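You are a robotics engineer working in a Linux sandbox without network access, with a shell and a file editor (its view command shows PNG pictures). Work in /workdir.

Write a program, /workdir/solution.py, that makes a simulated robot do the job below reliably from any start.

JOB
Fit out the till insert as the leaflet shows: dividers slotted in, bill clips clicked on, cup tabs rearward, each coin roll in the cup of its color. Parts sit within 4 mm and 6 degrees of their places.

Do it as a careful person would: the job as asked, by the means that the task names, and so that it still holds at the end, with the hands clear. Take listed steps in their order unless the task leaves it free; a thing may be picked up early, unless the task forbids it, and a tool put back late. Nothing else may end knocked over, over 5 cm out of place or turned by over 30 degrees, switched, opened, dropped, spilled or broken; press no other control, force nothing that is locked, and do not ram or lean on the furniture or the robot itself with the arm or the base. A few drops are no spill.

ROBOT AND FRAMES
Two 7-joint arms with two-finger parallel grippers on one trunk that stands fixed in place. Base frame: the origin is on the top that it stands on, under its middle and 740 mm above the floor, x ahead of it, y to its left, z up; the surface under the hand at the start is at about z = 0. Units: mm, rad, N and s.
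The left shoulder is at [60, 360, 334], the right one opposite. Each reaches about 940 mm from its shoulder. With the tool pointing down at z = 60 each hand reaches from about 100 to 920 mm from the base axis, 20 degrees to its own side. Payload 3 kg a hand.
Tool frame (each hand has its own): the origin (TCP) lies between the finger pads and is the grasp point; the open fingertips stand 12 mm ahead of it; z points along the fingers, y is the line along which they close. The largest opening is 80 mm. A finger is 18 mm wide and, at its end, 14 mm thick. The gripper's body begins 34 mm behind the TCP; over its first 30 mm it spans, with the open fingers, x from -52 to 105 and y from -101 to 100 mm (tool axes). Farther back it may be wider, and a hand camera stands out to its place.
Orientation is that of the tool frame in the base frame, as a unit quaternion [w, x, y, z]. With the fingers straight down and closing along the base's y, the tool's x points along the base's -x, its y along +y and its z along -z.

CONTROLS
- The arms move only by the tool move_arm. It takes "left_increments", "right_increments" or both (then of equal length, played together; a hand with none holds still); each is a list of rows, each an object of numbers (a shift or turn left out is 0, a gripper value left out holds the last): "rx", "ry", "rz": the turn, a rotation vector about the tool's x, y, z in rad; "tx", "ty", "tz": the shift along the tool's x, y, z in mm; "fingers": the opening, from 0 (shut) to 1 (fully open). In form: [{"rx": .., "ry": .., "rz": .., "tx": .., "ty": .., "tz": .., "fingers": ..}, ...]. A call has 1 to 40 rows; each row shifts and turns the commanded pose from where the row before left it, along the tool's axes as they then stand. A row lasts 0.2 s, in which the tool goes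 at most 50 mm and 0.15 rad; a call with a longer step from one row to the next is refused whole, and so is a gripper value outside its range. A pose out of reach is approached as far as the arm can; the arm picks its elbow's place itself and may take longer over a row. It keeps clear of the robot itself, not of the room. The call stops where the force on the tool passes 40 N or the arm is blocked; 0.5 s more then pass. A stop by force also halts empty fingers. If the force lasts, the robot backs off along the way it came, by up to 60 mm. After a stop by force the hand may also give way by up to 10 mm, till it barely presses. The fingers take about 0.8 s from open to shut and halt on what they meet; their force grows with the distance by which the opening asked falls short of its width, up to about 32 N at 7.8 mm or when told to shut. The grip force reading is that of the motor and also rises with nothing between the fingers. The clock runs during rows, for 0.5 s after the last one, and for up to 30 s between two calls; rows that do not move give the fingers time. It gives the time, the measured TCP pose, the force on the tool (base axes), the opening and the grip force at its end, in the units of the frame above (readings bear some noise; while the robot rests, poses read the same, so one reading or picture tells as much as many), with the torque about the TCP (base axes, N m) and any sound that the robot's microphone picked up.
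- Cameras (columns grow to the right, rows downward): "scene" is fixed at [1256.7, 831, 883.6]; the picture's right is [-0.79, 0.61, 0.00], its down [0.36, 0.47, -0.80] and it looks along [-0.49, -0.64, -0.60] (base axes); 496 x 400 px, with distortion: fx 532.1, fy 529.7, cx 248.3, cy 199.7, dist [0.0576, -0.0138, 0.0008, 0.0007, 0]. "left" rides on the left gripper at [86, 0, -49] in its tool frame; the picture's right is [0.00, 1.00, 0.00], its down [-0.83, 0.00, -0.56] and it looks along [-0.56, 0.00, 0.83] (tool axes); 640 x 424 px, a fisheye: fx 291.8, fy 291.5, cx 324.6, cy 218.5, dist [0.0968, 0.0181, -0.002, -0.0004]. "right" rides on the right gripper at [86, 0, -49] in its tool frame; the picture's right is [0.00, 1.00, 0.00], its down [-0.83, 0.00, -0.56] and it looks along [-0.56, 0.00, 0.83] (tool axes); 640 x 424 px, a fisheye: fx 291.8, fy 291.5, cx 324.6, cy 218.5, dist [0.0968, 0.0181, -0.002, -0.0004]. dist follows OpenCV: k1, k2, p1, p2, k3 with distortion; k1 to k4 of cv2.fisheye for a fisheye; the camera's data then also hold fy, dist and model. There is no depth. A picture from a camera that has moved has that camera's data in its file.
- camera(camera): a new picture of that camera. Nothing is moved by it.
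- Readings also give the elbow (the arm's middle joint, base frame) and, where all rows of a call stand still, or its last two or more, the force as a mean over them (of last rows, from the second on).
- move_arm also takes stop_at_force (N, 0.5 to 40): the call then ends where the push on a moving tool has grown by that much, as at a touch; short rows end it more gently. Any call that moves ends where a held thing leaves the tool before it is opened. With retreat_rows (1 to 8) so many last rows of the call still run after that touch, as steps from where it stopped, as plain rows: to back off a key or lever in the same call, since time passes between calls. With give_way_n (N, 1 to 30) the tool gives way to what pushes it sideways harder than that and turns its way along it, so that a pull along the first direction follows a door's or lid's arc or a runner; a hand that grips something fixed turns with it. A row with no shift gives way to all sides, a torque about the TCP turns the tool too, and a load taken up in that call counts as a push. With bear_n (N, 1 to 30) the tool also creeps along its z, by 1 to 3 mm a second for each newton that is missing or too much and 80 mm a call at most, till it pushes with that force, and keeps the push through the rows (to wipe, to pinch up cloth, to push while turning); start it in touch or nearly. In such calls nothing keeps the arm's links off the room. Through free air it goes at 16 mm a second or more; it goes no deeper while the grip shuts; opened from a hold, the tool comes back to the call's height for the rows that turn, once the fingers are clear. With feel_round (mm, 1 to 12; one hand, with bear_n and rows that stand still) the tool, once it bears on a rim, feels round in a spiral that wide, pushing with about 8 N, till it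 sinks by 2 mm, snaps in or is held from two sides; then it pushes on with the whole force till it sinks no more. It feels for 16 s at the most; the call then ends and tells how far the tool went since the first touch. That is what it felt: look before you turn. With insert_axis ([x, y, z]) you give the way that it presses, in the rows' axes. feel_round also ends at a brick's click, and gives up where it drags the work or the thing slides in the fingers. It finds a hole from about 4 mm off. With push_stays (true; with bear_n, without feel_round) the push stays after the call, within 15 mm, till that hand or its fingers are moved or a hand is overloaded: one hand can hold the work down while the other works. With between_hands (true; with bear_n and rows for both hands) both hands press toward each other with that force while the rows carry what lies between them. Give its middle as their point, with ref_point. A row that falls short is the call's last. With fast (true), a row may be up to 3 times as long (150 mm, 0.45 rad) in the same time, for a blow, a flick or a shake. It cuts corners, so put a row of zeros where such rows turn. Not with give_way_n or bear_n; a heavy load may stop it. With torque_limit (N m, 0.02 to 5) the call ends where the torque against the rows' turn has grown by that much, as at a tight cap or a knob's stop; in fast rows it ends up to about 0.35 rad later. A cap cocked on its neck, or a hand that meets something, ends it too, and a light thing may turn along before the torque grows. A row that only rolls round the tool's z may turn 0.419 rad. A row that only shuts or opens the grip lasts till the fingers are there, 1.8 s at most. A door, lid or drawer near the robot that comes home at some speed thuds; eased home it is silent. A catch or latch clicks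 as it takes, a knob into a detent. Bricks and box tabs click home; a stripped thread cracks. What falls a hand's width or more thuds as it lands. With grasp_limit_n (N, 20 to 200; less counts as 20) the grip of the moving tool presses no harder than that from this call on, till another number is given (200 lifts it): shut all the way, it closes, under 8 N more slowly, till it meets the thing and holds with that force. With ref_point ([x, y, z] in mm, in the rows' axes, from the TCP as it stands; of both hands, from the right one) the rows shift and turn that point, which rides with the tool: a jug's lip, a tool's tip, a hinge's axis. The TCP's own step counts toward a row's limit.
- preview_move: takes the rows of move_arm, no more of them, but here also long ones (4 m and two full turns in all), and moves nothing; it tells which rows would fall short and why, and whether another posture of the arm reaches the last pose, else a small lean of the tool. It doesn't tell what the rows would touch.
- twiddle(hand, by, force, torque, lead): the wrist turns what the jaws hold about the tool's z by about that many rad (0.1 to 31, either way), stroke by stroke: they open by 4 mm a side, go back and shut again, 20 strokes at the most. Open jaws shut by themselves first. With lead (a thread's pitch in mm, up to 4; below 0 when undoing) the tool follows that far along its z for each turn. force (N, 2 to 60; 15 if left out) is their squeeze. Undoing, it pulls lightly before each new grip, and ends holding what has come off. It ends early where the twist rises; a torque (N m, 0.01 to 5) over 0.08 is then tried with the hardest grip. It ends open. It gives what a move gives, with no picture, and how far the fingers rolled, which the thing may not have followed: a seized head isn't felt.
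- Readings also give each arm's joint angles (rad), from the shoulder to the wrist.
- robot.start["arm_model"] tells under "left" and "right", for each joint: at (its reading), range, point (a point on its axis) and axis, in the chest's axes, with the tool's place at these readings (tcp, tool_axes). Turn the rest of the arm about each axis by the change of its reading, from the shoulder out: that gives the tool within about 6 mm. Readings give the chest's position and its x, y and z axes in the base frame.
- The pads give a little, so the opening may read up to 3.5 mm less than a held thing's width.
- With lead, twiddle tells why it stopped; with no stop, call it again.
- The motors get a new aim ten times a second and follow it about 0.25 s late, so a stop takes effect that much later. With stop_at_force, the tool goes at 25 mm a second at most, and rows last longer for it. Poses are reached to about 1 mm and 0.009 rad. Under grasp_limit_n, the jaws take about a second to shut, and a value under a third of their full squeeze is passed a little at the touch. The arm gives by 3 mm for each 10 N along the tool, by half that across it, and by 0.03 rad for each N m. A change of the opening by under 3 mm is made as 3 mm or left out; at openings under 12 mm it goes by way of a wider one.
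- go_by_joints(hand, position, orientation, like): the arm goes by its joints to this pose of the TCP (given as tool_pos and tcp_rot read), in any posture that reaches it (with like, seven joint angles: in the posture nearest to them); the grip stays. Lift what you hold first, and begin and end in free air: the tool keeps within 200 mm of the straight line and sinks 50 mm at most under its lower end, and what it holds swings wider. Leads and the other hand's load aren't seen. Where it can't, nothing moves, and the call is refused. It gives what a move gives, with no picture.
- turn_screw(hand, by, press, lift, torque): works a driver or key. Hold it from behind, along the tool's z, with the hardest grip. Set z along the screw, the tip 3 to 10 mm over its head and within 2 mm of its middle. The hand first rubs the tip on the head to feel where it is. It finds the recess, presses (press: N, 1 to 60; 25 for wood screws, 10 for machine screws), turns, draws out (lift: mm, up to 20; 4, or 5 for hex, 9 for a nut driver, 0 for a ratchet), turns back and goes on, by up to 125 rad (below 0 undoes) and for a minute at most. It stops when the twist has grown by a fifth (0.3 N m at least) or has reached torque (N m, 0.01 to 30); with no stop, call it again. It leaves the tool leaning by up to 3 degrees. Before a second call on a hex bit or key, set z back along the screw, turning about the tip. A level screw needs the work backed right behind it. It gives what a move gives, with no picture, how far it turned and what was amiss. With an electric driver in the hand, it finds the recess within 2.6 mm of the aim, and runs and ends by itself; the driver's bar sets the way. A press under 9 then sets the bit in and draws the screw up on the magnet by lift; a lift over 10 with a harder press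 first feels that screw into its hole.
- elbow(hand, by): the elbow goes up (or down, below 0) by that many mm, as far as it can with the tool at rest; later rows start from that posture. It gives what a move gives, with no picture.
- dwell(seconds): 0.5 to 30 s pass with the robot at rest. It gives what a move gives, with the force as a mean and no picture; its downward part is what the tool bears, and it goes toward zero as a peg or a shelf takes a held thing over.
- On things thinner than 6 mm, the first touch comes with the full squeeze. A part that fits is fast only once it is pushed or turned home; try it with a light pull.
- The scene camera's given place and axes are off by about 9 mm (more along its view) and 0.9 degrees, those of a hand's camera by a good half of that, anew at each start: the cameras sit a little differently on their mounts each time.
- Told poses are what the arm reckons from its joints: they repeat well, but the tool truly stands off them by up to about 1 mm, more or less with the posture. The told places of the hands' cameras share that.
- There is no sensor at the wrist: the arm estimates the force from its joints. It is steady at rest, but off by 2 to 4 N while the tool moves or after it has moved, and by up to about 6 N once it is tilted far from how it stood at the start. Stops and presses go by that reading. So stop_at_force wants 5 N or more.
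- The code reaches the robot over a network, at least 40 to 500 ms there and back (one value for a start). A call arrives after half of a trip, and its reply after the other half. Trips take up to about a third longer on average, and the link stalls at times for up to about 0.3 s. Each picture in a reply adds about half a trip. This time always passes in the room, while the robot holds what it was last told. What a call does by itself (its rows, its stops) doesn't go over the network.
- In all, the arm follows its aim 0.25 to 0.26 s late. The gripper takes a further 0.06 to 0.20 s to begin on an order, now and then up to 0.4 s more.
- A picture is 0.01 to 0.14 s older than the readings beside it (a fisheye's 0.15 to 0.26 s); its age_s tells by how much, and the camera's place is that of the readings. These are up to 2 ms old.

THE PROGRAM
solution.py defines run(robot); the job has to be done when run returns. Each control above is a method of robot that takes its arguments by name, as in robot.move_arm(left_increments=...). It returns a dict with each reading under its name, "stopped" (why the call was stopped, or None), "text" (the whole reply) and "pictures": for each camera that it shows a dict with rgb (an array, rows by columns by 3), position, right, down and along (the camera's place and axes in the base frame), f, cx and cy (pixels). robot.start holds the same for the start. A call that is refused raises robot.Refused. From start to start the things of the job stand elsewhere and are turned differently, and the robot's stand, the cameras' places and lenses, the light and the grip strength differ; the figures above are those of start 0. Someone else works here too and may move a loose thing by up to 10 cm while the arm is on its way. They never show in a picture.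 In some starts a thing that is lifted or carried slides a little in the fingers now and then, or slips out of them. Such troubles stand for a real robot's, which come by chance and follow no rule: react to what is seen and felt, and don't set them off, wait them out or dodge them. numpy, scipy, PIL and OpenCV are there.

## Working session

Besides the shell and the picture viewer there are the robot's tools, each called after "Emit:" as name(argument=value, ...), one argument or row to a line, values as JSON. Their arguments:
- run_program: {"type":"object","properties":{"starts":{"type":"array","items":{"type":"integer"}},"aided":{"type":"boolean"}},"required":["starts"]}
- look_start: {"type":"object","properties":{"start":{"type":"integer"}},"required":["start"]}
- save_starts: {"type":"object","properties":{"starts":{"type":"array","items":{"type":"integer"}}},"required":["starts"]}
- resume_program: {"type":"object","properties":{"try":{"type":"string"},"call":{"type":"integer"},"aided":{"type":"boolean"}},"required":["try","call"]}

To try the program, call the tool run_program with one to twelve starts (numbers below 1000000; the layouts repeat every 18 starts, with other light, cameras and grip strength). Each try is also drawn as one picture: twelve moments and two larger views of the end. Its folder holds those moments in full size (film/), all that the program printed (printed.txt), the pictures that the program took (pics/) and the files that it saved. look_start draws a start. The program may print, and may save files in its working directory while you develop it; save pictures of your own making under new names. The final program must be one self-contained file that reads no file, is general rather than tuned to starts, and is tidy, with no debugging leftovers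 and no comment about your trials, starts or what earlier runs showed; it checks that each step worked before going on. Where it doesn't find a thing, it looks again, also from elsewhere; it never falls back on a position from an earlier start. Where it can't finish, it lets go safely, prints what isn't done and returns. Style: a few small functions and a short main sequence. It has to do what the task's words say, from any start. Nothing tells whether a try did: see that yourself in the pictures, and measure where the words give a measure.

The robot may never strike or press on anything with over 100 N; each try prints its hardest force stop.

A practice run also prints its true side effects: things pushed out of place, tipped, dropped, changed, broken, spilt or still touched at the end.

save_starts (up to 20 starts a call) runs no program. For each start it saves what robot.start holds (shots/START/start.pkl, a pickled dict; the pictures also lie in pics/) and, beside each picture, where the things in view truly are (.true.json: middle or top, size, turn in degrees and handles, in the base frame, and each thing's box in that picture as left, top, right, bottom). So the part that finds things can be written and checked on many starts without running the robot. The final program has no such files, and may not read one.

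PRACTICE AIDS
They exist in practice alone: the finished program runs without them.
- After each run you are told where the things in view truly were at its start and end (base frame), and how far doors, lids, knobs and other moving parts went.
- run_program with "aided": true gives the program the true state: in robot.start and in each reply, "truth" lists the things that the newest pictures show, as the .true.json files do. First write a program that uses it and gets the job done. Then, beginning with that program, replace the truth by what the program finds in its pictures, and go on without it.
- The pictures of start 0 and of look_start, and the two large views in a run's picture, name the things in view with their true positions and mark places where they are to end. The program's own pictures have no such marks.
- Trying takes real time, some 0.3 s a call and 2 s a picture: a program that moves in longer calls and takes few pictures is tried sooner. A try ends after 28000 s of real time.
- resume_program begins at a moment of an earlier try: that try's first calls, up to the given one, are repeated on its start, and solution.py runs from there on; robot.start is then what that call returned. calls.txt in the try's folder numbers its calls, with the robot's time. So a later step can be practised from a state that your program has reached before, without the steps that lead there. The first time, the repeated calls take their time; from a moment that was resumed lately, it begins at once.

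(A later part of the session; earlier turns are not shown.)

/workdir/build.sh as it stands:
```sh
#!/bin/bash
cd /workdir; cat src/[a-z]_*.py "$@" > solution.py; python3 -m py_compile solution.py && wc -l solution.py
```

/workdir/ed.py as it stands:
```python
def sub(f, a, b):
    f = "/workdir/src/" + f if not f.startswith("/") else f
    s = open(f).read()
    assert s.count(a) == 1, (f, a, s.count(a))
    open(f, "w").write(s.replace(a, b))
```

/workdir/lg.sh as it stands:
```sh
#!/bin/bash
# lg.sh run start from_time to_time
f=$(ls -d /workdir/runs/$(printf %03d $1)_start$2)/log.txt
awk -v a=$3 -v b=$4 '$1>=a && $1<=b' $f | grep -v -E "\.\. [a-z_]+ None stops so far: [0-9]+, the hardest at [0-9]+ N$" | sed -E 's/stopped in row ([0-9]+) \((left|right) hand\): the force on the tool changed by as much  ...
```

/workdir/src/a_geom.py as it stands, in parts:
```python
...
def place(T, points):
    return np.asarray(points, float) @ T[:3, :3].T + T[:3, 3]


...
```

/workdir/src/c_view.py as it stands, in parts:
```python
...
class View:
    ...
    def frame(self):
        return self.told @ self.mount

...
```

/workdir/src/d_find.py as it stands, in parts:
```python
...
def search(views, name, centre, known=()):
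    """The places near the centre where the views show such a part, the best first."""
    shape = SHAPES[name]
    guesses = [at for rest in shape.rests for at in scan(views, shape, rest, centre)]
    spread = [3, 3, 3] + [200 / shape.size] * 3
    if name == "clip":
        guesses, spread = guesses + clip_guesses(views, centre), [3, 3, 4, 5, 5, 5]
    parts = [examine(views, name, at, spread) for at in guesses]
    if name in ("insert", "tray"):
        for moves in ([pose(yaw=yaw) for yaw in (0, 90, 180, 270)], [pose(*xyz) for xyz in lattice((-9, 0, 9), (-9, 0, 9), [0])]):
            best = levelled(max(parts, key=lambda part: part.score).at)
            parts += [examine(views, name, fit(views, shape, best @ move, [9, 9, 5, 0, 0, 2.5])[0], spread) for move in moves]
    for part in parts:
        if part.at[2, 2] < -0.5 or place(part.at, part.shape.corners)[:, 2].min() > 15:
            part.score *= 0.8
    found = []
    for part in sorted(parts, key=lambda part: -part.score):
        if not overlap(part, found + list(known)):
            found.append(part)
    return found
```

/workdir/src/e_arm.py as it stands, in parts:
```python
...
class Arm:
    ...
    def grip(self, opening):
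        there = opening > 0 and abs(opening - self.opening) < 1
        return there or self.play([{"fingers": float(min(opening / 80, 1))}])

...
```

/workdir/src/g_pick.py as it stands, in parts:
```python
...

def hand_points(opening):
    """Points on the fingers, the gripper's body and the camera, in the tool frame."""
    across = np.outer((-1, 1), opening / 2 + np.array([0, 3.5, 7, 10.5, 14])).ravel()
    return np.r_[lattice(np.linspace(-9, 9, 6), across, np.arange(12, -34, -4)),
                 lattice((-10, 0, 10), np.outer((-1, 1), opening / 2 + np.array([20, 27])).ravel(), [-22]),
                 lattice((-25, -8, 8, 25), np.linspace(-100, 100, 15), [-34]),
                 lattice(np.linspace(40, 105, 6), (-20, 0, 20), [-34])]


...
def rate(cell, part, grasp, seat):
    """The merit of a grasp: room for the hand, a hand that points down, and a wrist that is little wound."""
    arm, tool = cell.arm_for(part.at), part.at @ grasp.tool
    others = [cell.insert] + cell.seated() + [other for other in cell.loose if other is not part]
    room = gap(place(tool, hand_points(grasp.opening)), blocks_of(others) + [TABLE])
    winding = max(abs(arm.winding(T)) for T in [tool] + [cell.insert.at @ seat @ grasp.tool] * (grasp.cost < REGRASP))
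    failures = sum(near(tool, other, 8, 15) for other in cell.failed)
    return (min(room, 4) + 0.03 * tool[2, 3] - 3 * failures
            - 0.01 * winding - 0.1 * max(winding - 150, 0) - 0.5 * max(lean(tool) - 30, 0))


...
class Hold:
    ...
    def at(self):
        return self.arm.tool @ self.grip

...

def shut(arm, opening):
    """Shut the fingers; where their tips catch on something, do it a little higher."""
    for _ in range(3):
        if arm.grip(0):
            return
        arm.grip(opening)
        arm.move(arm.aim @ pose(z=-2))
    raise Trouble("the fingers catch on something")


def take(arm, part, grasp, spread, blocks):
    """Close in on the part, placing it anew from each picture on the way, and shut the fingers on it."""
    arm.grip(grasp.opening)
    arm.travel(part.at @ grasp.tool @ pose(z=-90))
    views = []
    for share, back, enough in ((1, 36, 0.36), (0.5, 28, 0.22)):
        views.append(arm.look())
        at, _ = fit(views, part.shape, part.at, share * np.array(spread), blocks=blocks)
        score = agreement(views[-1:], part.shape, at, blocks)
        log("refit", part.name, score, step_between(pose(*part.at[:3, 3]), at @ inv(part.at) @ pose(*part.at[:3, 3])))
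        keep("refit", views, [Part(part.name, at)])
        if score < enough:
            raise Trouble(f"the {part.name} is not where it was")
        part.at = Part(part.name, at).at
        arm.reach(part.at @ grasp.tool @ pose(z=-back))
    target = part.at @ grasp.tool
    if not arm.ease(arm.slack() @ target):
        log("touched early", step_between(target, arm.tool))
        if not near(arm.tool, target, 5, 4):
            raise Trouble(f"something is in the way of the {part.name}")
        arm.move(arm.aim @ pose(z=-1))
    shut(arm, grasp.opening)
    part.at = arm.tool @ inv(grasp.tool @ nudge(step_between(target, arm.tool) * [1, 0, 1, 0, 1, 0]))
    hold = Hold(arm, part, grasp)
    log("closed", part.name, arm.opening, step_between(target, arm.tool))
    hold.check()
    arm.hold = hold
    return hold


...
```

Emit:
run_program(
  starts=[64,65,66,67,68,69,70,71],
  aided=true,
)

```text
start 64: the program ran to its end; ended at 1022 s after 617 calls; force stops 0; side effects: none; picture: runs/031_start64/film.png
truly, at the start (base frame, mm): till insert middle [526.0, -28.0, 22.0], turned 91.0 degrees; long divider middle [436.0, 252.0, 22.0], turned 91.0 degrees; short divider middle [595.0, 142.0, 22.0], turned -179.0 degrees; short divider middle [595.0, 182.0, 22.0], turned -179.0 degrees; nickel cup middle [595.0, -337.0, 31.0], turned 86.0 degrees; nickel roll middle [512.0, -425.0, 15.0], turned 154.0 degrees; dime cup middle [595.0, -425.0, 31.0], turned 89.0 degrees; dime roll middle [512.0, 353.0, 13.0], turned 91.0 degrees; quarter cup middle [441.0, -427.0, 31.0], turned -1.0 degrees; quarter roll middle [509.0, 250.0, 16.0], turned 99.0 degrees; dollar cup middle [465.0, -337.0, 31.0], turned 95.0 degrees; dollar roll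 middle [600.0, -248.0, 18.0], turned 90.0 degrees; bill clip middle [630.0, 240.0, 27.0], turned 91.0 degrees; bill clip middle [629.0, 298.0, 27.0], turned 91.0 degrees; bill clip middle [644.0, 339.0, 14.0], turned -107.0 degrees; divider tray middle [554.0, 254.0, 17.0], turned 91.0 degrees
truly, at the end (base frame, mm): till insert middle [522.0, -26.0, 22.0], turned 90.0 degrees; long divider middle [564.0, -26.0, 22.0], turned 90.0 degrees; short divider middle [482.0, -65.0, 22.0], turned 0.0 degrees; short divider middle [482.0, 12.0, 22.0], turned -180.0 degrees; nickel cup middle [616.0, -113.0, 31.0], turned 90.0 degrees; nickel roll middle [616.0, -114.0, 19.0], turned 90.0 degrees; dime cup middle [617.0, -55.0, 31.0], turned 90.0 degrees; dime roll middle [617.0, -55.0, 17.0], turned 91.0 degrees; quarter cup middle [617.0, 1.0, 31.0], turned 90.0 degrees; quarter roll middle [618.0, 2.0, 20.0], turned 89.0 degrees; dollar cup middle [617.0, 61.0, 31.0], turned 90.0 degrees; dollar roll middle [617.0, 61.0, 22.0], turned 90.0 degrees; bill clip middle [436.0, -104.0, 29.0], turned 90.0 degrees; bill clip middle [436.0, -26.0, 29.0], turned 91.0 degrees; bill clip middle [436.0, 52.0, 29.0], turned 90.0 degrees; coin cup tray middle [530.0, -340.0, 6.0], turned 90.0 degrees
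Done.
VERDICT divider x3 1.2mm 0deg; cup x4 2.0mm 0deg; roll x4 1.4mm 1deg; clip x3 0.7mm 1deg;

start 65: the program ran to its end; ended at 1019 s after 610 calls; force stops 0; side effects: none; picture: runs/031_start65/film.png
truly, at the start (base frame, mm): till insert middle [509.0, 51.0, 22.0], turned 91.0 degrees; long divider middle [428.0, 363.0, 22.0], turned 87.0 degrees; short divider middle [581.0, 245.0, 22.0], turned 177.0 degrees; short divider middle [582.0, 285.0, 22.0], turned 177.0 degrees; nickel cup middle [603.0, -239.0, 31.0], turned 84.0 degrees; nickel roll middle [482.0, -145.0, 15.0], turned 88.0 degrees; dime cup middle [600.0, -327.0, 31.0], turned 87.0 degrees; dime roll middle [510.0, 460.0, 13.0], turned 87.0 degrees; quarter cup middle [438.0, -324.0, 31.0], turned -11.0 degrees; quarter roll middle [507.0, 400.0, 16.0], turned 87.0 degrees; dollar cup middle [473.0, -234.0, 31.0], turned 93.0 degrees; dollar roll middle [612.0, -151.0, 18.0], turned 88.0 degrees; bill clip middle [620.0, 340.0, 27.0], turned 87.0 degrees; bill clip middle [623.0, 398.0, 27.0], turned 87.0 degrees; bill clip middle [631.0, 460.0, 16.0], turned 71.0 degrees; divider tray middle [546.0, 358.0, 17.0], turned 87.0 degrees
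truly, at the end (base frame, mm): till insert middle [509.0, 51.0, 22.0], turned 92.0 degrees; long divider middle [551.0, 53.0, 22.0], turned 92.0 degrees; short divider middle [470.0, 11.0, 22.0], turned -178.0 degrees; short divider middle [468.0, 89.0, 22.0], turned -178.0 degrees; nickel cup middle [606.0, -33.0, 31.0], turned 91.0 degrees; nickel roll middle [605.0, -33.0, 19.0], turned -88.0 degrees; dime cup middle [605.0, 26.0, 31.0], turned 91.0 degrees; dime roll middle [606.0, 25.0, 18.0], turned 92.0 degrees; quarter cup middle [603.0, 84.0, 31.0], turned 92.0 degrees; quarter roll middle [603.0, 84.0, 20.0], turned 93.0 degrees; dollar cup middle [601.0, 141.0, 31.0], turned 91.0 degrees; dollar roll middle [601.0, 141.0, 22.0], turned 92.0 degrees; bill clip middle [425.0, -28.0, 29.0], turned 92.0 degrees; bill clip middle [423.0, 49.0, 29.0], turned 92.0 degrees; bill clip middle [421.0, 126.0, 29.0], turned 91.0 degrees; divider tray middle [546.0, 358.0, 17.0], turned 87.0 degrees
Done.
VERDICT divider x3 1.5mm 0deg; cup x4 1.0mm 1deg; roll x4 2.0mm 1deg; clip x3 1.5mm 1deg;

start 66: the program ran to its end; ended at 878 s after 578 calls; force stops 0; side effects: none; picture: runs/031_start66/film.png
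truly, at the start (base frame, mm): till insert middle [524.0, -50.0, 22.0], turned 90.0 degrees; long divider middle [434.0, 230.0, 22.0], turned 90.0 degrees; short divider middle [592.0, 118.0, 22.0], turned 180.0 degrees; short divider middle [592.0, 158.0, 22.0], turned 180.0 degrees; nickel cup middle [595.0, -337.0, 31.0], turned 86.0 degrees; nickel roll middle [496.0, -276.0, 15.0], turned 82.0 degrees; dime cup middle [595.0, -425.0, 31.0], turned 89.0 degrees; dime roll middle [512.0, 330.0, 13.0], turned 90.0 degrees; quarter cup middle [465.0, -425.0, 31.0], turned 92.0 degrees; quarter roll middle [512.0, 270.0, 16.0], turned 90.0 degrees; dollar cup middle [465.0, -337.0, 31.0], turned 95.0 degrees; dollar roll middle [600.0, -248.0, 18.0], turned 90.0 degrees; bill clip middle [627.0, 215.0, 27.0], turned 90.0 degrees; bill clip middle [627.0, 273.0, 27.0], turned 90.0 degrees; bill clip middle [559.0, 365.0, 12.0], turned -4.0 degrees; divider tray middle [552.0, 230.0, 17.0], turned 90.0 degrees
truly, at the end (base frame, mm): till insert middle [522.0, -47.0, 22.0], turned 89.0 degrees; long divider middle [564.0, -48.0, 22.0], turned 89.0 degrees; short divider middle [482.0, -8.0, 22.0], turned 179.0 degrees; short divider middle [481.0, -86.0, 22.0], turned -1.0 degrees; nickel cup middle [616.0, -135.0, 31.0], turned 90.0 degrees; nickel roll middle [616.0, -135.0, 19.0], turned -91.0 degrees; dime cup middle [616.0, -76.0, 31.0], turned 90.0 degrees; dime roll middle [617.0, -77.0, 17.0], turned 89.0 degrees; quarter cup middle [616.0, -18.0, 31.0], turned 90.0 degrees; quarter roll middle [617.0, -19.0, 21.0], turned 89.0 degrees; dollar cup middle [617.0, 38.0, 31.0], turned 90.0 degrees; dollar roll middle [617.0, 38.0, 22.0], turned 90.0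 degrees; bill clip middle [435.0, -124.0, 29.0], turned 89.0 degrees; bill clip middle [436.0, -46.0, 29.0], turned 90.0 degrees; bill clip middle [437.0, 31.0, 29.0], turned 90.0 degrees; coin cup tray middle [530.0, -340.0, 6.0], turned 90.0 degrees
Done.
VERDICT divider x3 1.2mm 0deg; cup x4 2.2mm 1deg; roll x4 1.7mm 1deg; clip x3 1.2mm 1deg;

start 67: the program ran to its end; ended at 1015 s after 634 calls; force stops 0; side effects: none; picture: runs/031_start67/film.png
truly, at the start (base frame, mm): till insert middle [524.0, -50.0, 22.0], turned 90.0 degrees; long divider middle [411.0, 228.0, 22.0], turned 91.0 degrees; short divider middle [571.0, 120.0, 22.0], turned -179.0 degrees; short divider middle [570.0, 160.0, 22.0], turned -179.0 degrees; nickel cup middle [610.0, -333.0, 31.0], turned -17.0 degrees; nickel roll middle [521.0, -216.0, 15.0], turned -88.0 degrees; dime cup middle [595.0, -425.0, 31.0], turned 89.0 degrees; dime roll middle [486.0, 330.0, 13.0], turned 91.0 degrees; quarter cup middle [465.0, -425.0, 31.0], turned 92.0 degrees; quarter roll middle [487.0, 270.0, 16.0], turned 91.0 degrees; dollar cup middle [465.0, -337.0, 31.0], turned 95.0 degrees; dollar roll middle [699.0, -249.0, 14.0], turned 178.0 degrees; bill clip middle [649.0, 207.0, 14.0], turned -102.0 degrees; bill clip middle [603.0, 276.0, 27.0], turned 91.0 degrees; bill clip middle [601.0, 334.0, 27.0], turned 91.0 degrees; divider tray middle [528.0, 231.0, 17.0], turned 91.0 degrees
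truly, at the end (base frame, mm): till insert middle [524.0, -50.0, 22.0], turned 90.0 degrees; long divider middle [567.0, -50.0, 22.0], turned 90.0 degrees; short divider middle [484.0, -11.0, 22.0], turned 180.0 degrees; short divider middle [484.0, -89.0, 22.0], turned 0.0 degrees; nickel cup middle [618.0, -136.0, 31.0], turned 90.0 degrees; nickel roll middle [619.0, -137.0, 19.0], turned -90.0 degrees; dime cup middle [619.0, -78.0, 31.0], turned 90.0 degrees; dime roll middle [619.0, -79.0, 17.0], turned 90.0 degrees; quarter cup middle [619.0, -22.0, 31.0], turned 90.0 degrees; quarter roll middle [619.0, -22.0, 20.0], turned 90.0 degrees; dollar cup middle [619.0, 37.0, 31.0], turned 90.0 degrees; dollar roll middle [620.0, 37.0, 22.0], turned 89.0 degrees; bill clip middle [438.0, 28.0, 29.0], turned 90.0 degrees; bill clip middle [438.0, -127.0, 29.0], turned 90.0 degrees; bill clip middle [438.0, -49.0, 29.0], turned 90.0 degrees; coin cup tray middle [530.0, -340.0, 6.0], turned 90.0 degrees
Done.
VERDICT divider x3 1.3mm 0deg; cup x4 1.4mm 0deg; roll x4 1.2mm 1deg; clip x3 1.0mm 0deg;

start 68: the program ran to its end; ended at 1279 s after 655 calls; force stops 0; side effects: none; picture: runs/031_start68/film.png
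truly, at the start (base frame, mm): till insert middle [516.0, 65.0, 22.0], turned 89.0 degrees; long divider middle [443.0, 366.0, 22.0], turned 86.0 degrees; short divider middle [593.0, 243.0, 22.0], turned 176.0 degrees; short divider middle [595.0, 283.0, 22.0], turned 176.0 degrees; nickel cup middle [593.0, -232.0, 31.0], turned 84.0 degrees; nickel roll middle [472.0, -138.0, 15.0], turned 88.0 degrees; dime cup middle [563.0, -321.0, 31.0], turned 0.0 degrees; dime roll middle [528.0, 460.0, 13.0], turned 86.0 degrees; quarter cup middle [459.0, -314.0, 31.0], turned 90.0 degrees; quarter roll middle [512.0, 365.0, 16.0], turned -65.0 degrees; dollar cup middle [463.0, -227.0, 31.0], turned 93.0 degrees; dollar roll middle [602.0, -143.0, 18.0], turned 88.0 degrees; bill clip middle [634.0, 338.0, 27.0], turned 87.0 degrees; bill clip middle [642.0, 386.0, 14.0], turned -88.0 degrees; bill clip middle [643.0, 453.0, 27.0], turned 86.0 degrees; divider tray middle [560.0, 358.0, 17.0], turned 86.0 degrees
truly, at the end (base frame, mm): till insert middle [517.0, 65.0, 22.0], turned 89.0 degrees; long divider middle [558.0, 64.0, 22.0], turned 89.0 degrees; short divider middle [477.0, 104.0, 22.0], turned 179.0 degrees; short divider middle [476.0, 26.0, 22.0], turned 179.0 degrees; nickel cup middle [609.0, -24.0, 31.0], turned 89.0 degrees; nickel roll middle [610.0, -25.0, 19.0], turned -90.0 degrees; dime cup middle [611.0, 34.0, 31.0], turned 89.0 degrees; dime roll middle [611.0, 34.0, 17.0], turned 90.0 degrees; quarter cup middle [613.0, 91.0, 31.0], turned 89.0 degrees; quarter roll middle [611.0, 92.0, 20.0], turned 89.0 degrees; dollar cup middle [612.0, 150.0, 31.0], turned 89.0 degrees; dollar roll middle [612.0, 150.0, 22.0], turned 89.0 degrees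; bill clip middle [429.0, -11.0, 29.0], turned 89.0 degrees; bill clip middle [432.0, 143.0, 29.0], turned 88.0 degrees; bill clip middle [431.0, 67.0, 29.0], turned 89.0 degrees; divider tray middle [560.0, 355.0, 17.0], turned 86.0 degrees
Trying again: the clip is not in the hand.
Done.
VERDICT divider x3 1.2mm 0deg; cup x4 1.5mm 0deg; roll x4 1.7mm 1deg; clip x3 0.9mm 1deg;

start 69: the program ran to its end; ended at 1404 s after 879 calls; force stops 0; side effects: none; picture: runs/031_start69/film.png
truly, at the start (base frame, mm): till insert middle [512.0, 48.0, 22.0], turned 90.0 degrees; long divider middle [440.0, 360.0, 22.0], turned 83.0 degrees; short divider middle [583.0, 229.0, 22.0], turned 173.0 degrees; short divider middle [588.0, 269.0, 22.0], turned 173.0 degrees; nickel cup middle [615.0, -220.0, 31.0], turned 44.0 degrees; nickel roll middle [469.0, -142.0, 15.0], turned 90.0 degrees; dime cup middle [594.0, -319.0, 31.0], turned 89.0 degrees; dime roll middle [544.0, 471.0, 13.0], turned -90.0 degrees; quarter cup middle [464.0, -319.0, 31.0], turned 92.0 degrees; quarter roll middle [523.0, 332.0, 16.0], turned 58.0 degrees; dollar cup middle [464.0, -231.0, 31.0], turned 95.0 degrees; dollar roll middle [599.0, -142.0, 18.0], turned 90.0 degrees; bill clip middle [630.0, 322.0, 27.0], turned 83.0 degrees; bill clip middle [637.0, 379.0, 27.0], turned 83.0 degrees; bill clip middle [644.0, 437.0, 27.0], turned 83.0 degrees; coin cup tray middle [529.0, -234.0, 6.0], turned 90.0 degrees
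truly, at the end (base frame, mm): till insert middle [511.0, 49.0, 22.0], turned 90.0 degrees; long divider middle [553.0, 49.0, 22.0], turned 90.0 degrees; short divider middle [471.0, 88.0, 22.0], turned -180.0 degrees; short divider middle [471.0, 10.0, 22.0], turned 180.0 degrees; nickel cup middle [605.0, -39.0, 31.0], turned 90.0 degrees; nickel roll middle [606.0, -37.0, 19.0], turned -90.0 degrees; dime cup middle [606.0, 19.0, 31.0], turned 90.0 degrees; dime roll middle [606.0, 20.0, 17.0], turned -90.0 degrees; quarter cup middle [606.0, 78.0, 31.0], turned 90.0 degrees; quarter roll middle [606.0, 78.0, 20.0], turned 90.0 degrees; dollar cup middle [604.0, 137.0, 31.0], turned 90.0 degrees; dollar roll middle [606.0, 137.0, 22.0], turned -90.0 degrees; bill clip middle [425.0, -27.0, 29.0], turned 90.0 degrees; bill clip middle [425.0, 50.0, 29.0], turned 90.0 degrees; bill clip middle [426.0, 127.0, 29.0], turned 90.0 degrees; divider tray middle [558.0, 346.0, 17.0], turned 84.0 degrees
Trying again: the blue roll is not in the hand.
Trying again: the blue roll is not in the hand.
Trying again: the grey roll is not in the hand.
Trying again: the green roll is not in the hand.
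Trying again: the green roll is not in the hand.
Trying again: the green roll is not in the hand.
Done.
VERDICT divider x3 1.1mm 0deg; cup x4 2.2mm 0deg; roll x4 1.2mm 0deg; clip x3 1.3mm 0deg;

start 70: the program ran to its end; ended at 924 s after 612 calls; force stops 0; side effects: none; picture: runs/031_start70/film.png
truly, at the start (base frame, mm): till insert middle [507.0, 50.0, 22.0], turned 87.0 degrees; long divider middle [419.0, 340.0, 22.0], turned 89.0 degrees; short divider middle [575.0, 226.0, 22.0], turned 179.0 degrees; short divider middle [575.0, 266.0, 22.0], turned 179.0 degrees; nickel cup middle [647.0, -224.0, 31.0], turned 88.0 degrees; nickel roll middle [489.0, -149.0, 15.0], turned 88.0 degrees; dime cup middle [596.0, -317.0, 31.0], turned 31.0 degrees; dime roll middle [497.0, 439.0, 13.0], turned 89.0 degrees; quarter cup middle [478.0, -326.0, 31.0], turned 90.0 degrees; quarter roll middle [500.0, 354.0, 16.0], turned 39.0 degrees; dollar cup middle [481.0, -238.0, 31.0], turned 93.0 degrees; dollar roll middle [619.0, -153.0, 18.0], turned 88.0 degrees; bill clip middle [611.0, 322.0, 27.0], turned 89.0 degrees; bill clip middle [612.0, 380.0, 27.0], turned 89.0 degrees; bill clip middle [647.0, 436.0, 16.0], turned 36.0 degrees; divider tray middle [536.0, 338.0, 17.0], turned 89.0 degrees
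truly, at the end (base frame, mm): till insert middle [505.0, 52.0, 22.0], turned 86.0 degrees; long divider middle [547.0, 49.0, 22.0], turned 86.0 degrees; short divider middle [462.0, 15.0, 22.0], turned 176.0 degrees; short divider middle [467.0, 93.0, 22.0], turned 176.0 degrees; nickel cup middle [594.0, -41.0, 31.0], turned 86.0 degrees; nickel roll middle [594.0, -42.0, 19.0], turned 86.0 degrees; dime cup middle [597.0, 16.0, 31.0], turned 87.0 degrees; dime roll middle [598.0, 16.0, 18.0], turned 86.0 degrees; quarter cup middle [602.0, 75.0, 31.0], turned 86.0 degrees; quarter roll middle [602.0, 74.0, 21.0], turned 87.0 degrees; dollar cup middle [606.0, 133.0, 31.0], turned 86.0 degrees; dollar roll middle [603.0, 132.0, 22.0], turned -94.0 degrees; bill clip middle [414.0, -20.0, 29.0], turned 87.0 degrees; bill clip middle [419.0, 57.0, 29.0], turned 87.0 degrees; bill clip middle [424.0, 135.0, 29.0], turned 86.0 degrees; divider tray middle [536.0, 338.0, 17.0], turned 89.0 degrees
Done.
VERDICT divider x3 1.4mm 0deg; cup x4 0.9mm 1deg; roll x4 2.9mm 1deg; clip x3 1.0mm 1deg;

start 71: the program ran to its end; ended at 1333 s after 708 calls; force stops 0; side effects: none; picture: runs/031_start71/film.png
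truly, at the start (base frame, mm): till insert middle [508.0, 43.0, 22.0], turned 90.0 degrees; long divider middle [443.0, 348.0, 22.0], turned 89.0 degrees; short divider middle [598.0, 232.0, 22.0], turned 179.0 degrees; short divider middle [598.0, 272.0, 22.0], turned 179.0 degrees; nickel cup middle [595.0, -237.0, 31.0], turned 86.0 degrees; nickel roll middle [470.0, -148.0, 15.0], turned 90.0 degrees; dime cup middle [595.0, -325.0, 31.0], turned 89.0 degrees; dime roll middle [522.0, 446.0, 13.0], turned 89.0 degrees; quarter cup middle [465.0, -325.0, 31.0], turned 92.0 degrees; quarter roll middle [521.0, 386.0, 16.0], turned 89.0 degrees; dollar cup middle [468.0, -223.0, 31.0], turned 14.0 degrees; dollar roll middle [600.0, -148.0, 18.0], turned 90.0 degrees; bill clip middle [573.0, 336.0, 14.0], turned -99.0 degrees; bill clip middle [636.0, 386.0, 27.0], turned 89.0 degrees; bill clip middle [658.0, 427.0, 14.0], turned 25.0 degrees; divider tray middle [560.0, 345.0, 17.0], turned 89.0 degrees
truly, at the end (base frame, mm): till insert middle [506.0, 43.0, 22.0], turned 90.0 degrees; long divider middle [548.0, 43.0, 22.0], turned 90.0 degrees; short divider middle [466.0, 5.0, 22.0], turned 180.0 degrees; short divider middle [466.0, 82.0, 22.0], turned 180.0 degrees; nickel cup middle [600.0, -42.0, 31.0], turned 90.0 degrees; nickel roll middle [601.0, -41.0, 19.0], turned -91.0 degrees; dime cup middle [601.0, 15.0, 31.0], turned 90.0 degrees; dime roll middle [599.0, 14.0, 17.0], turned 90.0 degrees; quarter cup middle [601.0, 74.0, 31.0], turned 90.0 degrees; quarter roll middle [600.0, 74.0, 20.0], turned 92.0 degrees; dollar cup middle [601.0, 131.0, 31.0], turned 90.0 degrees; dollar roll middle [602.0, 131.0, 22.0], turned 90.0 degrees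; bill clip middle [420.0, 43.0, 29.0], turned 90.0 degrees; bill clip middle [420.0, -34.0, 29.0], turned 91.0 degrees; bill clip middle [420.0, 121.0, 29.0], turned 90.0 degrees; divider tray middle [560.0, 345.0, 17.0], turned 89.0 degrees
Done.
VERDICT divider x3 1.2mm 0deg; cup x4 2.2mm 0deg; roll x4 3.0mm 2deg; clip x3 0.7mm 1deg;
```

```bash
cd /workdir && grep -E "closed .* roll|TROUBLE|grasp 1[0-3]|left the tool|truth .* roll|in hand .* roll|heard|touched" runs/031_start69/log.txt | awk '$1>700' | sed -E 's/ +/ /g; s/; the commanded pose.*//' | cut -c1-150; grep -h "grip_force" -r runs/031_start69/calls.txt 2>/dev/null | head -3; ls runs/031_start69 | grep -v pkl
```

```text
 747 c480 grasp 10 blue roll 3.82 <468.7 -142.5 16.4 | 0.8 -0.0 -0.0> <10.0 0.0 8.0 | 180.0 0.0 180.0> (38.00 22.00 0)
 780 c496 closed blue roll 21.60 [-0.4 -0.0 -0.7 0.1 -0.2 0.1]
 783 c498 .. move_arm stopped in row 5 (right hand): the held thing left the tool
 783 c498 TROUBLE the blue roll is not in the hand
 794 c505 truth nickel roll [493.0, -143.0, 15.0] 88.00 32
 858 c539 grasp 10 blue roll 3.64 <492.5 -142.7 15.4 | 177.7 0.4 0.0> <0.0 0.0 8.0 | 180.0 0.0 180.0> (38.00 22.00 0)
 893 c555 closed blue roll 21.60 [-0.1 -0.1 -0.0 -0.3 0.0 0.1]
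 907 c561 truth nickel roll [606.0, -37.0, 89.0] -90.00 32
 907 c561 in hand blue roll 0.66 [0.1 -0.5 0.1 0.0 -0.3 -0.1] w 21.60
 920 c572 truth nickel roll [606.0, -37.0, 19.0] -90.00 30
 925 c575 grasp 12 orange roll 4.05 <522.4 335.3 17.7 | -32.3 0.2 0.0> <0.0 0.0 8.0 | 180.0 0.0 180.0> (41.00 25.00 0)
 946 c591 closed orange roll 24.60 [-0.4 -0.3 0.1 0.1 0.1 -0.2]
 957 c597 truth quarter roll [607.0, 78.0, 92.0] 90.00 0
 957 c597 in hand orange roll 0.64 [-0.1 1.7 -0.4 -0.0 -0.5 0.2] w 24.60
 970 c608 truth quarter roll [606.0, 78.0, 20.0] 90.00 0
 975 c611 grasp 13 grey roll 3.82 <598.4 -142.1 18.2 | -179.9 0.4 0.0> <0.0 0.0 8.0 | -0.0 0.0 180.0> (43.00 27.00 0)
 997 c627 closed grey roll 27.00 [-1.1 0.2 -0.1 0.2 -0.1 0.1]
1003 c631 .. move_arm stopped in row 4 (right hand): the held thing left the tool
1003 c631 TROUBLE the grey roll is not in the hand
1014 c638 truth dollar roll [603.0, 137.0, 22.0] -91.00 158
1047 c658 truth dollar roll [606.0, 137.0, 22.0] -90.00 158
1051 c661 grasp 11 green roll 2.42 <543.2 474.7 14.4 | 0.3 0.1 0.0> <10.0 0.0 8.0 | 180.0 0.0 180.0> (35.00 19.00 0)
1073 c677 closed green roll 31.50 [-0.4 -0.5 0.7 -0.0 -0.0 0.6]
1073 c677 TROUBLE the green roll is not in the hand
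1142 c719 grasp 11 green roll 1.69 <542.8 474.5 13.1 | 179.9 -0.5 0.0> <0.0 0.0 8.0 | -0.0 0.0 180.0> (35.00 19.00 0)
1167 c734 closed green roll 31.50 [-0.5 0.2 -0.2 -0.0 0.0 1.0]
1167 c734 TROUBLE the green roll is not in the hand
1235 c776 grasp 11 green roll 1.40 <542.7 473.8 14.9 | 0.8 0.1 0.0> <10.0 0.0 8.0 | -0.0 0.0 180.0> (35.00 19.00 0)
1265 c791 closed green roll 31.50 [-0.0 0.2 0.3 -0.1 0.3 0.8]
1265 c791 TROUBLE the green roll is not in the hand
1330 c833 grasp 11 green roll 1.24 <542.3 472.3 14.5 | -179.4 -1.1 0.0> <10.0 0.0 8.0 | -0.0 0.0 180.0> (35.00 19.00 0)
1356 c848 closed green roll 18.00 [-0.4 -0.0 -0.8 -0.3 -0.5 0.1]
1369 c854 truth dime roll [608.0, 20.0, 89.0] -91.00 1
1369 c854 in hand green roll 0.59 [0.0 2.1 0.6 -0.0 -0.3 0.4] w 18.00
1382 c865 truth dime roll [606.0, 20.0, 17.0] -90.00 0
calls.txt
film
film.png
log.txt
pics
printed.txt
solution.py
```

```bash
cd /workdir && grep -E "closed clip|TROUBLE|grasp [345]|left the tool|truth bill|in hand clip|heard|touched|put down" runs/031_start68/log.txt | awk '$1>300' | sed -E 's/ +/ /g; s/; the commanded pose.*//' | cut -c1-150 | head -30; W=200 ./lg.sh 31 69 1003 1051; cat t_plan.py | head -30
```

```text
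 375 c183 grasp 3 clip 0.31 <586.8 339.4 43.5 | -3.4 0.5 0.7> <0.0 0.0 8.0 | -0.0 0.0 180.0> (34 20 0)
 399 c197 closed clip 19.50 [-0.1 0.2 -0.2 -0.3 0.0 0.0]
 413 c203 truth bill clip [429.0, -12.0, 54.0] 90.00 1
 413 c203 in hand clip 0.78 [-0.5 1.5 0.4 0.0 -0.1 -0.6] w 19.50
 425 c212 .. move_arm None heard: snap
 439 c220 truth bill clip [428.0, -11.0, 29.0] 89.00 0
 445 c223 grasp 4 clip -0.59 <594.9 455.1 43.6 | -4.1 0.3 2.1> <73.1 0.0 -13.9 | 0.0 20.1 180.0> (26 14 3)
 469 c237 touched early [-0.1 0.3 -4.2 0.0 0.1 -0.0]
 472 c239 closed clip 0.00 [-0.5 0.2 -5.0 0.0 0.1 -0.0]
 472 c239 TROUBLE the clip is not in the hand
 550 c266 grasp 4 clip 3.40 <595.1 454.2 42.9 | -4.7 0.4 3.0> <0.0 0.0 8.0 | -0.0 0.0 180.0> (28 20 0)
 600 c280 closed clip 19.60 [0.1 -0.3 0.5 0.1 -0.1 0.3]
 614 c286 truth bill clip [642.0, 384.0, 14.0] -88.00 90
 614 c286 truth bill clip [429.0, 66.0, 54.0] 88.00 2
 614 c286 in hand clip 0.77 [-1.9 1.4 0.6 -0.0 1.1 0.1] w 19.50
 626 c295 .. move_arm None heard: snap
 640 c303 truth bill clip [431.0, 67.0, 29.0] 89.00 0
 646 c306 grasp 5 clip 0.89 <629.1 335.4 14.9 | 93.3 1.1 -91.6> <71.0 -7.0 -22.7 | 0.0 20.1 -90.0> (16 3 3)
 672 c321 closed clip 2.30 [-0.2 -0.2 0.2 0.2 0.0 -0.2]
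 685 c328 truth bill clip [555.0, 75.0, 193.0] -90.00 45
 685 c328 in hand clip 0.75 [2.6 -0.6 -1.1 0.0 0.0 0.2] w 2.30
 703 c339 closed clip 19.50 [1.0 -0.6 -0.3 -0.1 0.2 0.1]
 723 c347 truth bill clip [434.0, 141.0, 54.0] 89.00 1
 723 c347 in hand clip 0.82 [0.6 -0.0 -0.7 0.0 -0.8 -0.6] w 19.50
 736 c356 .. move_arm None heard: snap
 749 c364 truth bill clip [432.0, 143.0, 29.0] 88.00 0

1003 c631 .. move_arm stopped in row 4 (right hand): the held thing left the tool; the commanded pose is now the measured one heard: thud / stopped in row 4 (right hand): the held thing left the tool;
1003 c631 TROUBLE the grey roll is not in the hand
1014 c638 truth dollar cup [604.0, 137.0, 31.0] 90.00 0
1014 c638 truth dollar roll [603.0, 137.0, 22.0] -91.00 158 #105
1014 c638 find insert 0.54 <508.4 52.6 -8.3 | -0.2 0.2 1.0>
1025 c644 insert 0.71 [3.2 -3.4 0.2 -0.1 0.0 0.2] #106
1025 c644 home? grey roll 0.55 [-3.7 1.1 1.6 -0.0 -0.3 -0.0] #107
1039 c651 .. move_arm TOUCH r3 TOUCH r3
1047 c658 truth dollar roll [606.0, 137.0, 22.0] -90.00 158
1051 c661 insert 0.71 [-0.1 -0.1 0.3 -0.0 0.0 -0.0] #108
1051 c661 home? grey roll 0.56 [-0.8 0.6 1.8 -0.0 -0.4 -0.1] #109
1051 c661 grasp 11 green roll 2.42 <543.2 474.7 14.4 | 0.3 0.1 0.0> <10.0 0.0 8.0 | 180.0 0.0 180.0> (35.00 19.00 0)
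from t_det import *
import types
LOG=[]
import dev
def quiet(*a): pass
dev.log=dev.keep=quiet
class A(Arm):
    def __init__(s,side): s.side,s.sign=side,1 if side=='left' else -1
def found(s):
    f='v/found%d.pkl'%s
    if os.path.exists(f): return [Part(*p) for p in pickle.load(open(f,'rb'))]
    out=[]
    for name in list(SHAPES)[1:]:
        T=[t for t in truth(s) if myname(t)==name]
        h='L' if T[0]['centre'][1]>50 else 'R'
        V=[getview(s,h+'T%d'%k,M[s,h][0]) for k in range(3)]
        n={'clip':3,'short divider':2}.get(name,1)
        out+=search(V,name,np.array([540,330 if h=='L' else -290]),[p for p in out if p.score>.5])[:n]
    pickle.dump([(p.name,p.at,p.score) for p in out],open(f,'wb')); return out
def job(s):
    cell=Cell.__new__(Cell); cell.left,cell.right=A('left'),A('right'); cell.insert=Part('insert',M[s,'L'][1]); cell.done=set(); cell.failed=[]; cell.loose=found(s)
    line=f'{s}: min score {min(p.score for p in cell.loose):.2f} '
    for k,st in enumerate(STEPS):
        part,g=choose(cell,st); tool=part.at@g.tool
        others=[cell.insert]+cell.seated()+[o for o in cell.loose if o is not part]
        room=gap(place(tool,hand_points(g.opening)),blocks_of(others)+[TABLE]); arm=cell.arm_for(part.at)
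        w=arm.winding(tool); w2=arm.winding(cell.insert.at@st.seat@g.tool) if g.final else 0
        if room<3.5 or not g.final or max(abs(w),abs(w2))>150: line+=f'\n    {st.name} room {room:.1f} #{[x.tool is not None and np.allclose(x.tool,g.tool) and x.opening==g.opening for x in grasps(part)].index(True)} w{g.width} o{g.opening} wind {w:.0f} {w2:.0f} lean {np.degrees(np.arccos(-tool[2,2])):.0f}'
        cell.loose=[o for o in cell.loose if o is not part]; cell.done.add(k)
    return line
```

```bash
cd /workdir && grep -E "survey.*(tray|clip)" runs/031_start68/log.txt | cut -c1-260; grep -h "survey 290 tray" runs/02[358]*/log.txt runs/03*/log.txt | sed -E 's/<[^|]*\| ([-0-9.]+) [^>]*>/\1/g' | awk '{print $6,$7,$8,$9}' | tr -d '()' | sort | head -14 | tr '\n' ';'
```

```text
  77 c44 survey -290 clip
  77 c44 survey -290 tray (0.40 <526.8 -232.6 -4.1 | 177.8 1.2 0.2>)
 124 c54 survey 290 clip (0.69 <586.8 339.4 43.5 | -3.4 0.5 0.7>) (0.66 <594.9 455.1 43.6 | -4.1 0.3 2.1>) (0.42 <589.5 444.7 64.9 | -92.7 20.1 -177.8>) (0.29 <628.9 335.2 13.5 | 93.1 0.8 -92.2>)
 124 c54 survey 290 tray (0.60 <559.5 356.1 -1.5 | -3.8 -0.2 -0.1>)
 504 c255 survey -290 clip (0.41 <388.0 -23.5 58.2 | 23.4 20.1 -76.9>)
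 504 c255 survey -290 tray (0.39 <525.8 -232.6 -8.9 | 177.5 -0.1 -0.3>) (0.30 <528.3 -218.4 10.1 | -92.3 -0.3 0.3>)
 550 c266 survey 290 clip (0.70 <595.1 454.2 42.9 | -4.7 0.4 3.0>) (0.68 <629.1 335.4 14.9 | 93.3 1.1 -91.6>) (0.28 <621.5 337.6 39.5 | 92.9 2.3 -91.3>)
 550 c266 survey 290 tray (0.66 <559.2 354.3 -1.1 | -3.9 -0.1 0.0>)
0.50 1.1  ;0.51 -2.4  ;0.53 0.7 0.25 90.6;0.53 1.1  ;0.55 -7.1  ;0.55 1.0  ;0.55 2.9  ;0.56 -0.8  ;0.56 0.7  ;0.56 1.1  ;0.56 2.7  ;0.57 -1.5  ;0.57 -2.9  ;0.57 -4.6  ;
```

```bash
cd /workdir && cat > /tmp/e.py <<'EOF'
import sys; sys.path.insert(0,'/workdir')
from ed import sub
sub("g_pick.py", '''def hand_points(opening):
    """Points on the fingers, the gripper's body and the camera, in the tool frame."""
    across = np.outer((-1, 1), opening / 2 + np.array([0, 3.5, 7, 10.5, 14])).ravel()
''', '''def hand_points(opening, width):
    """Points on the closing fingers, the gripper's body and the camera, in the tool frame."""
    across = np.outer((-1, 1), np.linspace(width / 2, opening / 2 + 14, 7)).ravel()
''')
sub("g_pick.py", "hand_points(grasp.opening))", "hand_points(grasp.opening, grasp.width))")
sub("g_pick.py", '''def shut(arm, opening):
    """Shut the fingers; where their tips catch on something, do it a little higher."""
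    for _ in range(3):
        if arm.grip(0):
            return
        arm.grip(opening)
''', '''def shut(arm, grasp):
    """Shut the fingers; where their tips catch on something, do it a little higher."""
    for _ in range(3):
        if arm.grip(0) and arm.opening < grasp.width + 2.5:
            return
        arm.grip(grasp.opening)
''')
sub("g_pick.py", "shut(arm, grasp.opening)", "shut(arm, grasp)")
sub("d_find.py", '''        if part.at[2, 2] < -0.5 or place(part.at, part.shape.corners)[:, 2].min() > 15:
            part.score *= 0.8
''', '''        upside_down, in_the_air = part.at[2, 2] < -0.5, place(part.at, part.shape.corners)[:, 2].min() > 15
        part.score *= 0.8 ** sum((upside_down, in_the_air))
''')
EOF
python3 /tmp/e.py && ./build.sh dbg.py && python3 -c "
import numpy as np
print(0.8**sum((np.True_,np.True_)))"; grep -n "log(\|keep(" src/*.py | cut -c1-170
```

```text
1304 solution.py
0.6400000000000001
src/c_view.py:10:    logs = np.log(cv2.GaussianBlur(np.float32(rgb), (0, 0), 0.6) + 8)
src/c_view.py:26:    logs = np.log(cv2.GaussianBlur(np.float32(rgb), (0, 0), 0.8) + 12)
src/d_find.py:72:        total, count = total + seen * np.log(found + 0.1), count + seen
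src/e_arm.py:36:            log("refused", refusal)
src/f_cell.py:42:        log("insert", score, step_between(self.insert.at, at)); keep("insert", views, [Part("insert", at)])
src/f_cell.py:54:        best = max(found, key=lambda part: part.score); keep("find", views, found)
src/f_cell.py:55:        log("find insert", best.score, best.at)
src/f_cell.py:71:            log("calibrated", arm.side, np.array(scores) * 10, step_between(np.eye(4), arm.mount), at)
src/f_cell.py:106:            log("survey", y, name, *[(round(p.score, 2), p.at) for p in parts[:wanted[name] + 1] if p.score > .25])
src/f_cell.py:107:        keep("survey", views, found)
src/f_cell.py:124:    log("home?", name, found.score, off); keep("home", views, [found])
src/g_pick.py:63:    log("grasp", k, part.name, merit + 0.5 * k, part.at, grasp.tool, grasp[1:])
src/g_pick.py:91:        log("in hand", self.part.name, score, step_between(np.eye(4), inv(tool) @ at @ inv(self.grip)), "w", self.arm.opening)
src/g_pick.py:92:        keep("hand", [view], [Part(self.part.name, at)])
src/g_pick.py:117:        log("refit", part.name, score, step_between(pose(*part.at[:3, 3]), at @ inv(part.at) @ pose(*part.at[:3, 3])))
src/g_pick.py:118:        keep("refit", views, [Part(part.name, at)])
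src/g_pick.py:125:        log("touched early", step_between(target, arm.tool))
src/g_pick.py:132:    log("closed", part.name, arm.opening, step_between(target, arm.tool))
src/g_pick.py:190:        log("put down", hang)
src/g_pick.py:197:            log("laid down", step_between(down, arm.tool))
src/h_seat.py:53:        log("stage", stage, through, step_between(seat, hold.at))
src/h_seat.py:65:    log("touch", step_between(seat, hold.at))
src/h_seat.py:68:        log("felt", step_between(seat, hold.at))
src/h_seat.py:72:            log("pressed", step_between(seat, hold.at), arm.push, arm.tool[2, 3] - arm.aim[2, 3])
src/h_seat.py:81:    log("down", through, step_between(seat, hold.at))
src/h_seat.py:92:    log("down", through, step_between(seat, hold.at))
src/h_seat.py:172:            print(f"Trying again: {trouble}."); log("TROUBLE", trouble)
```

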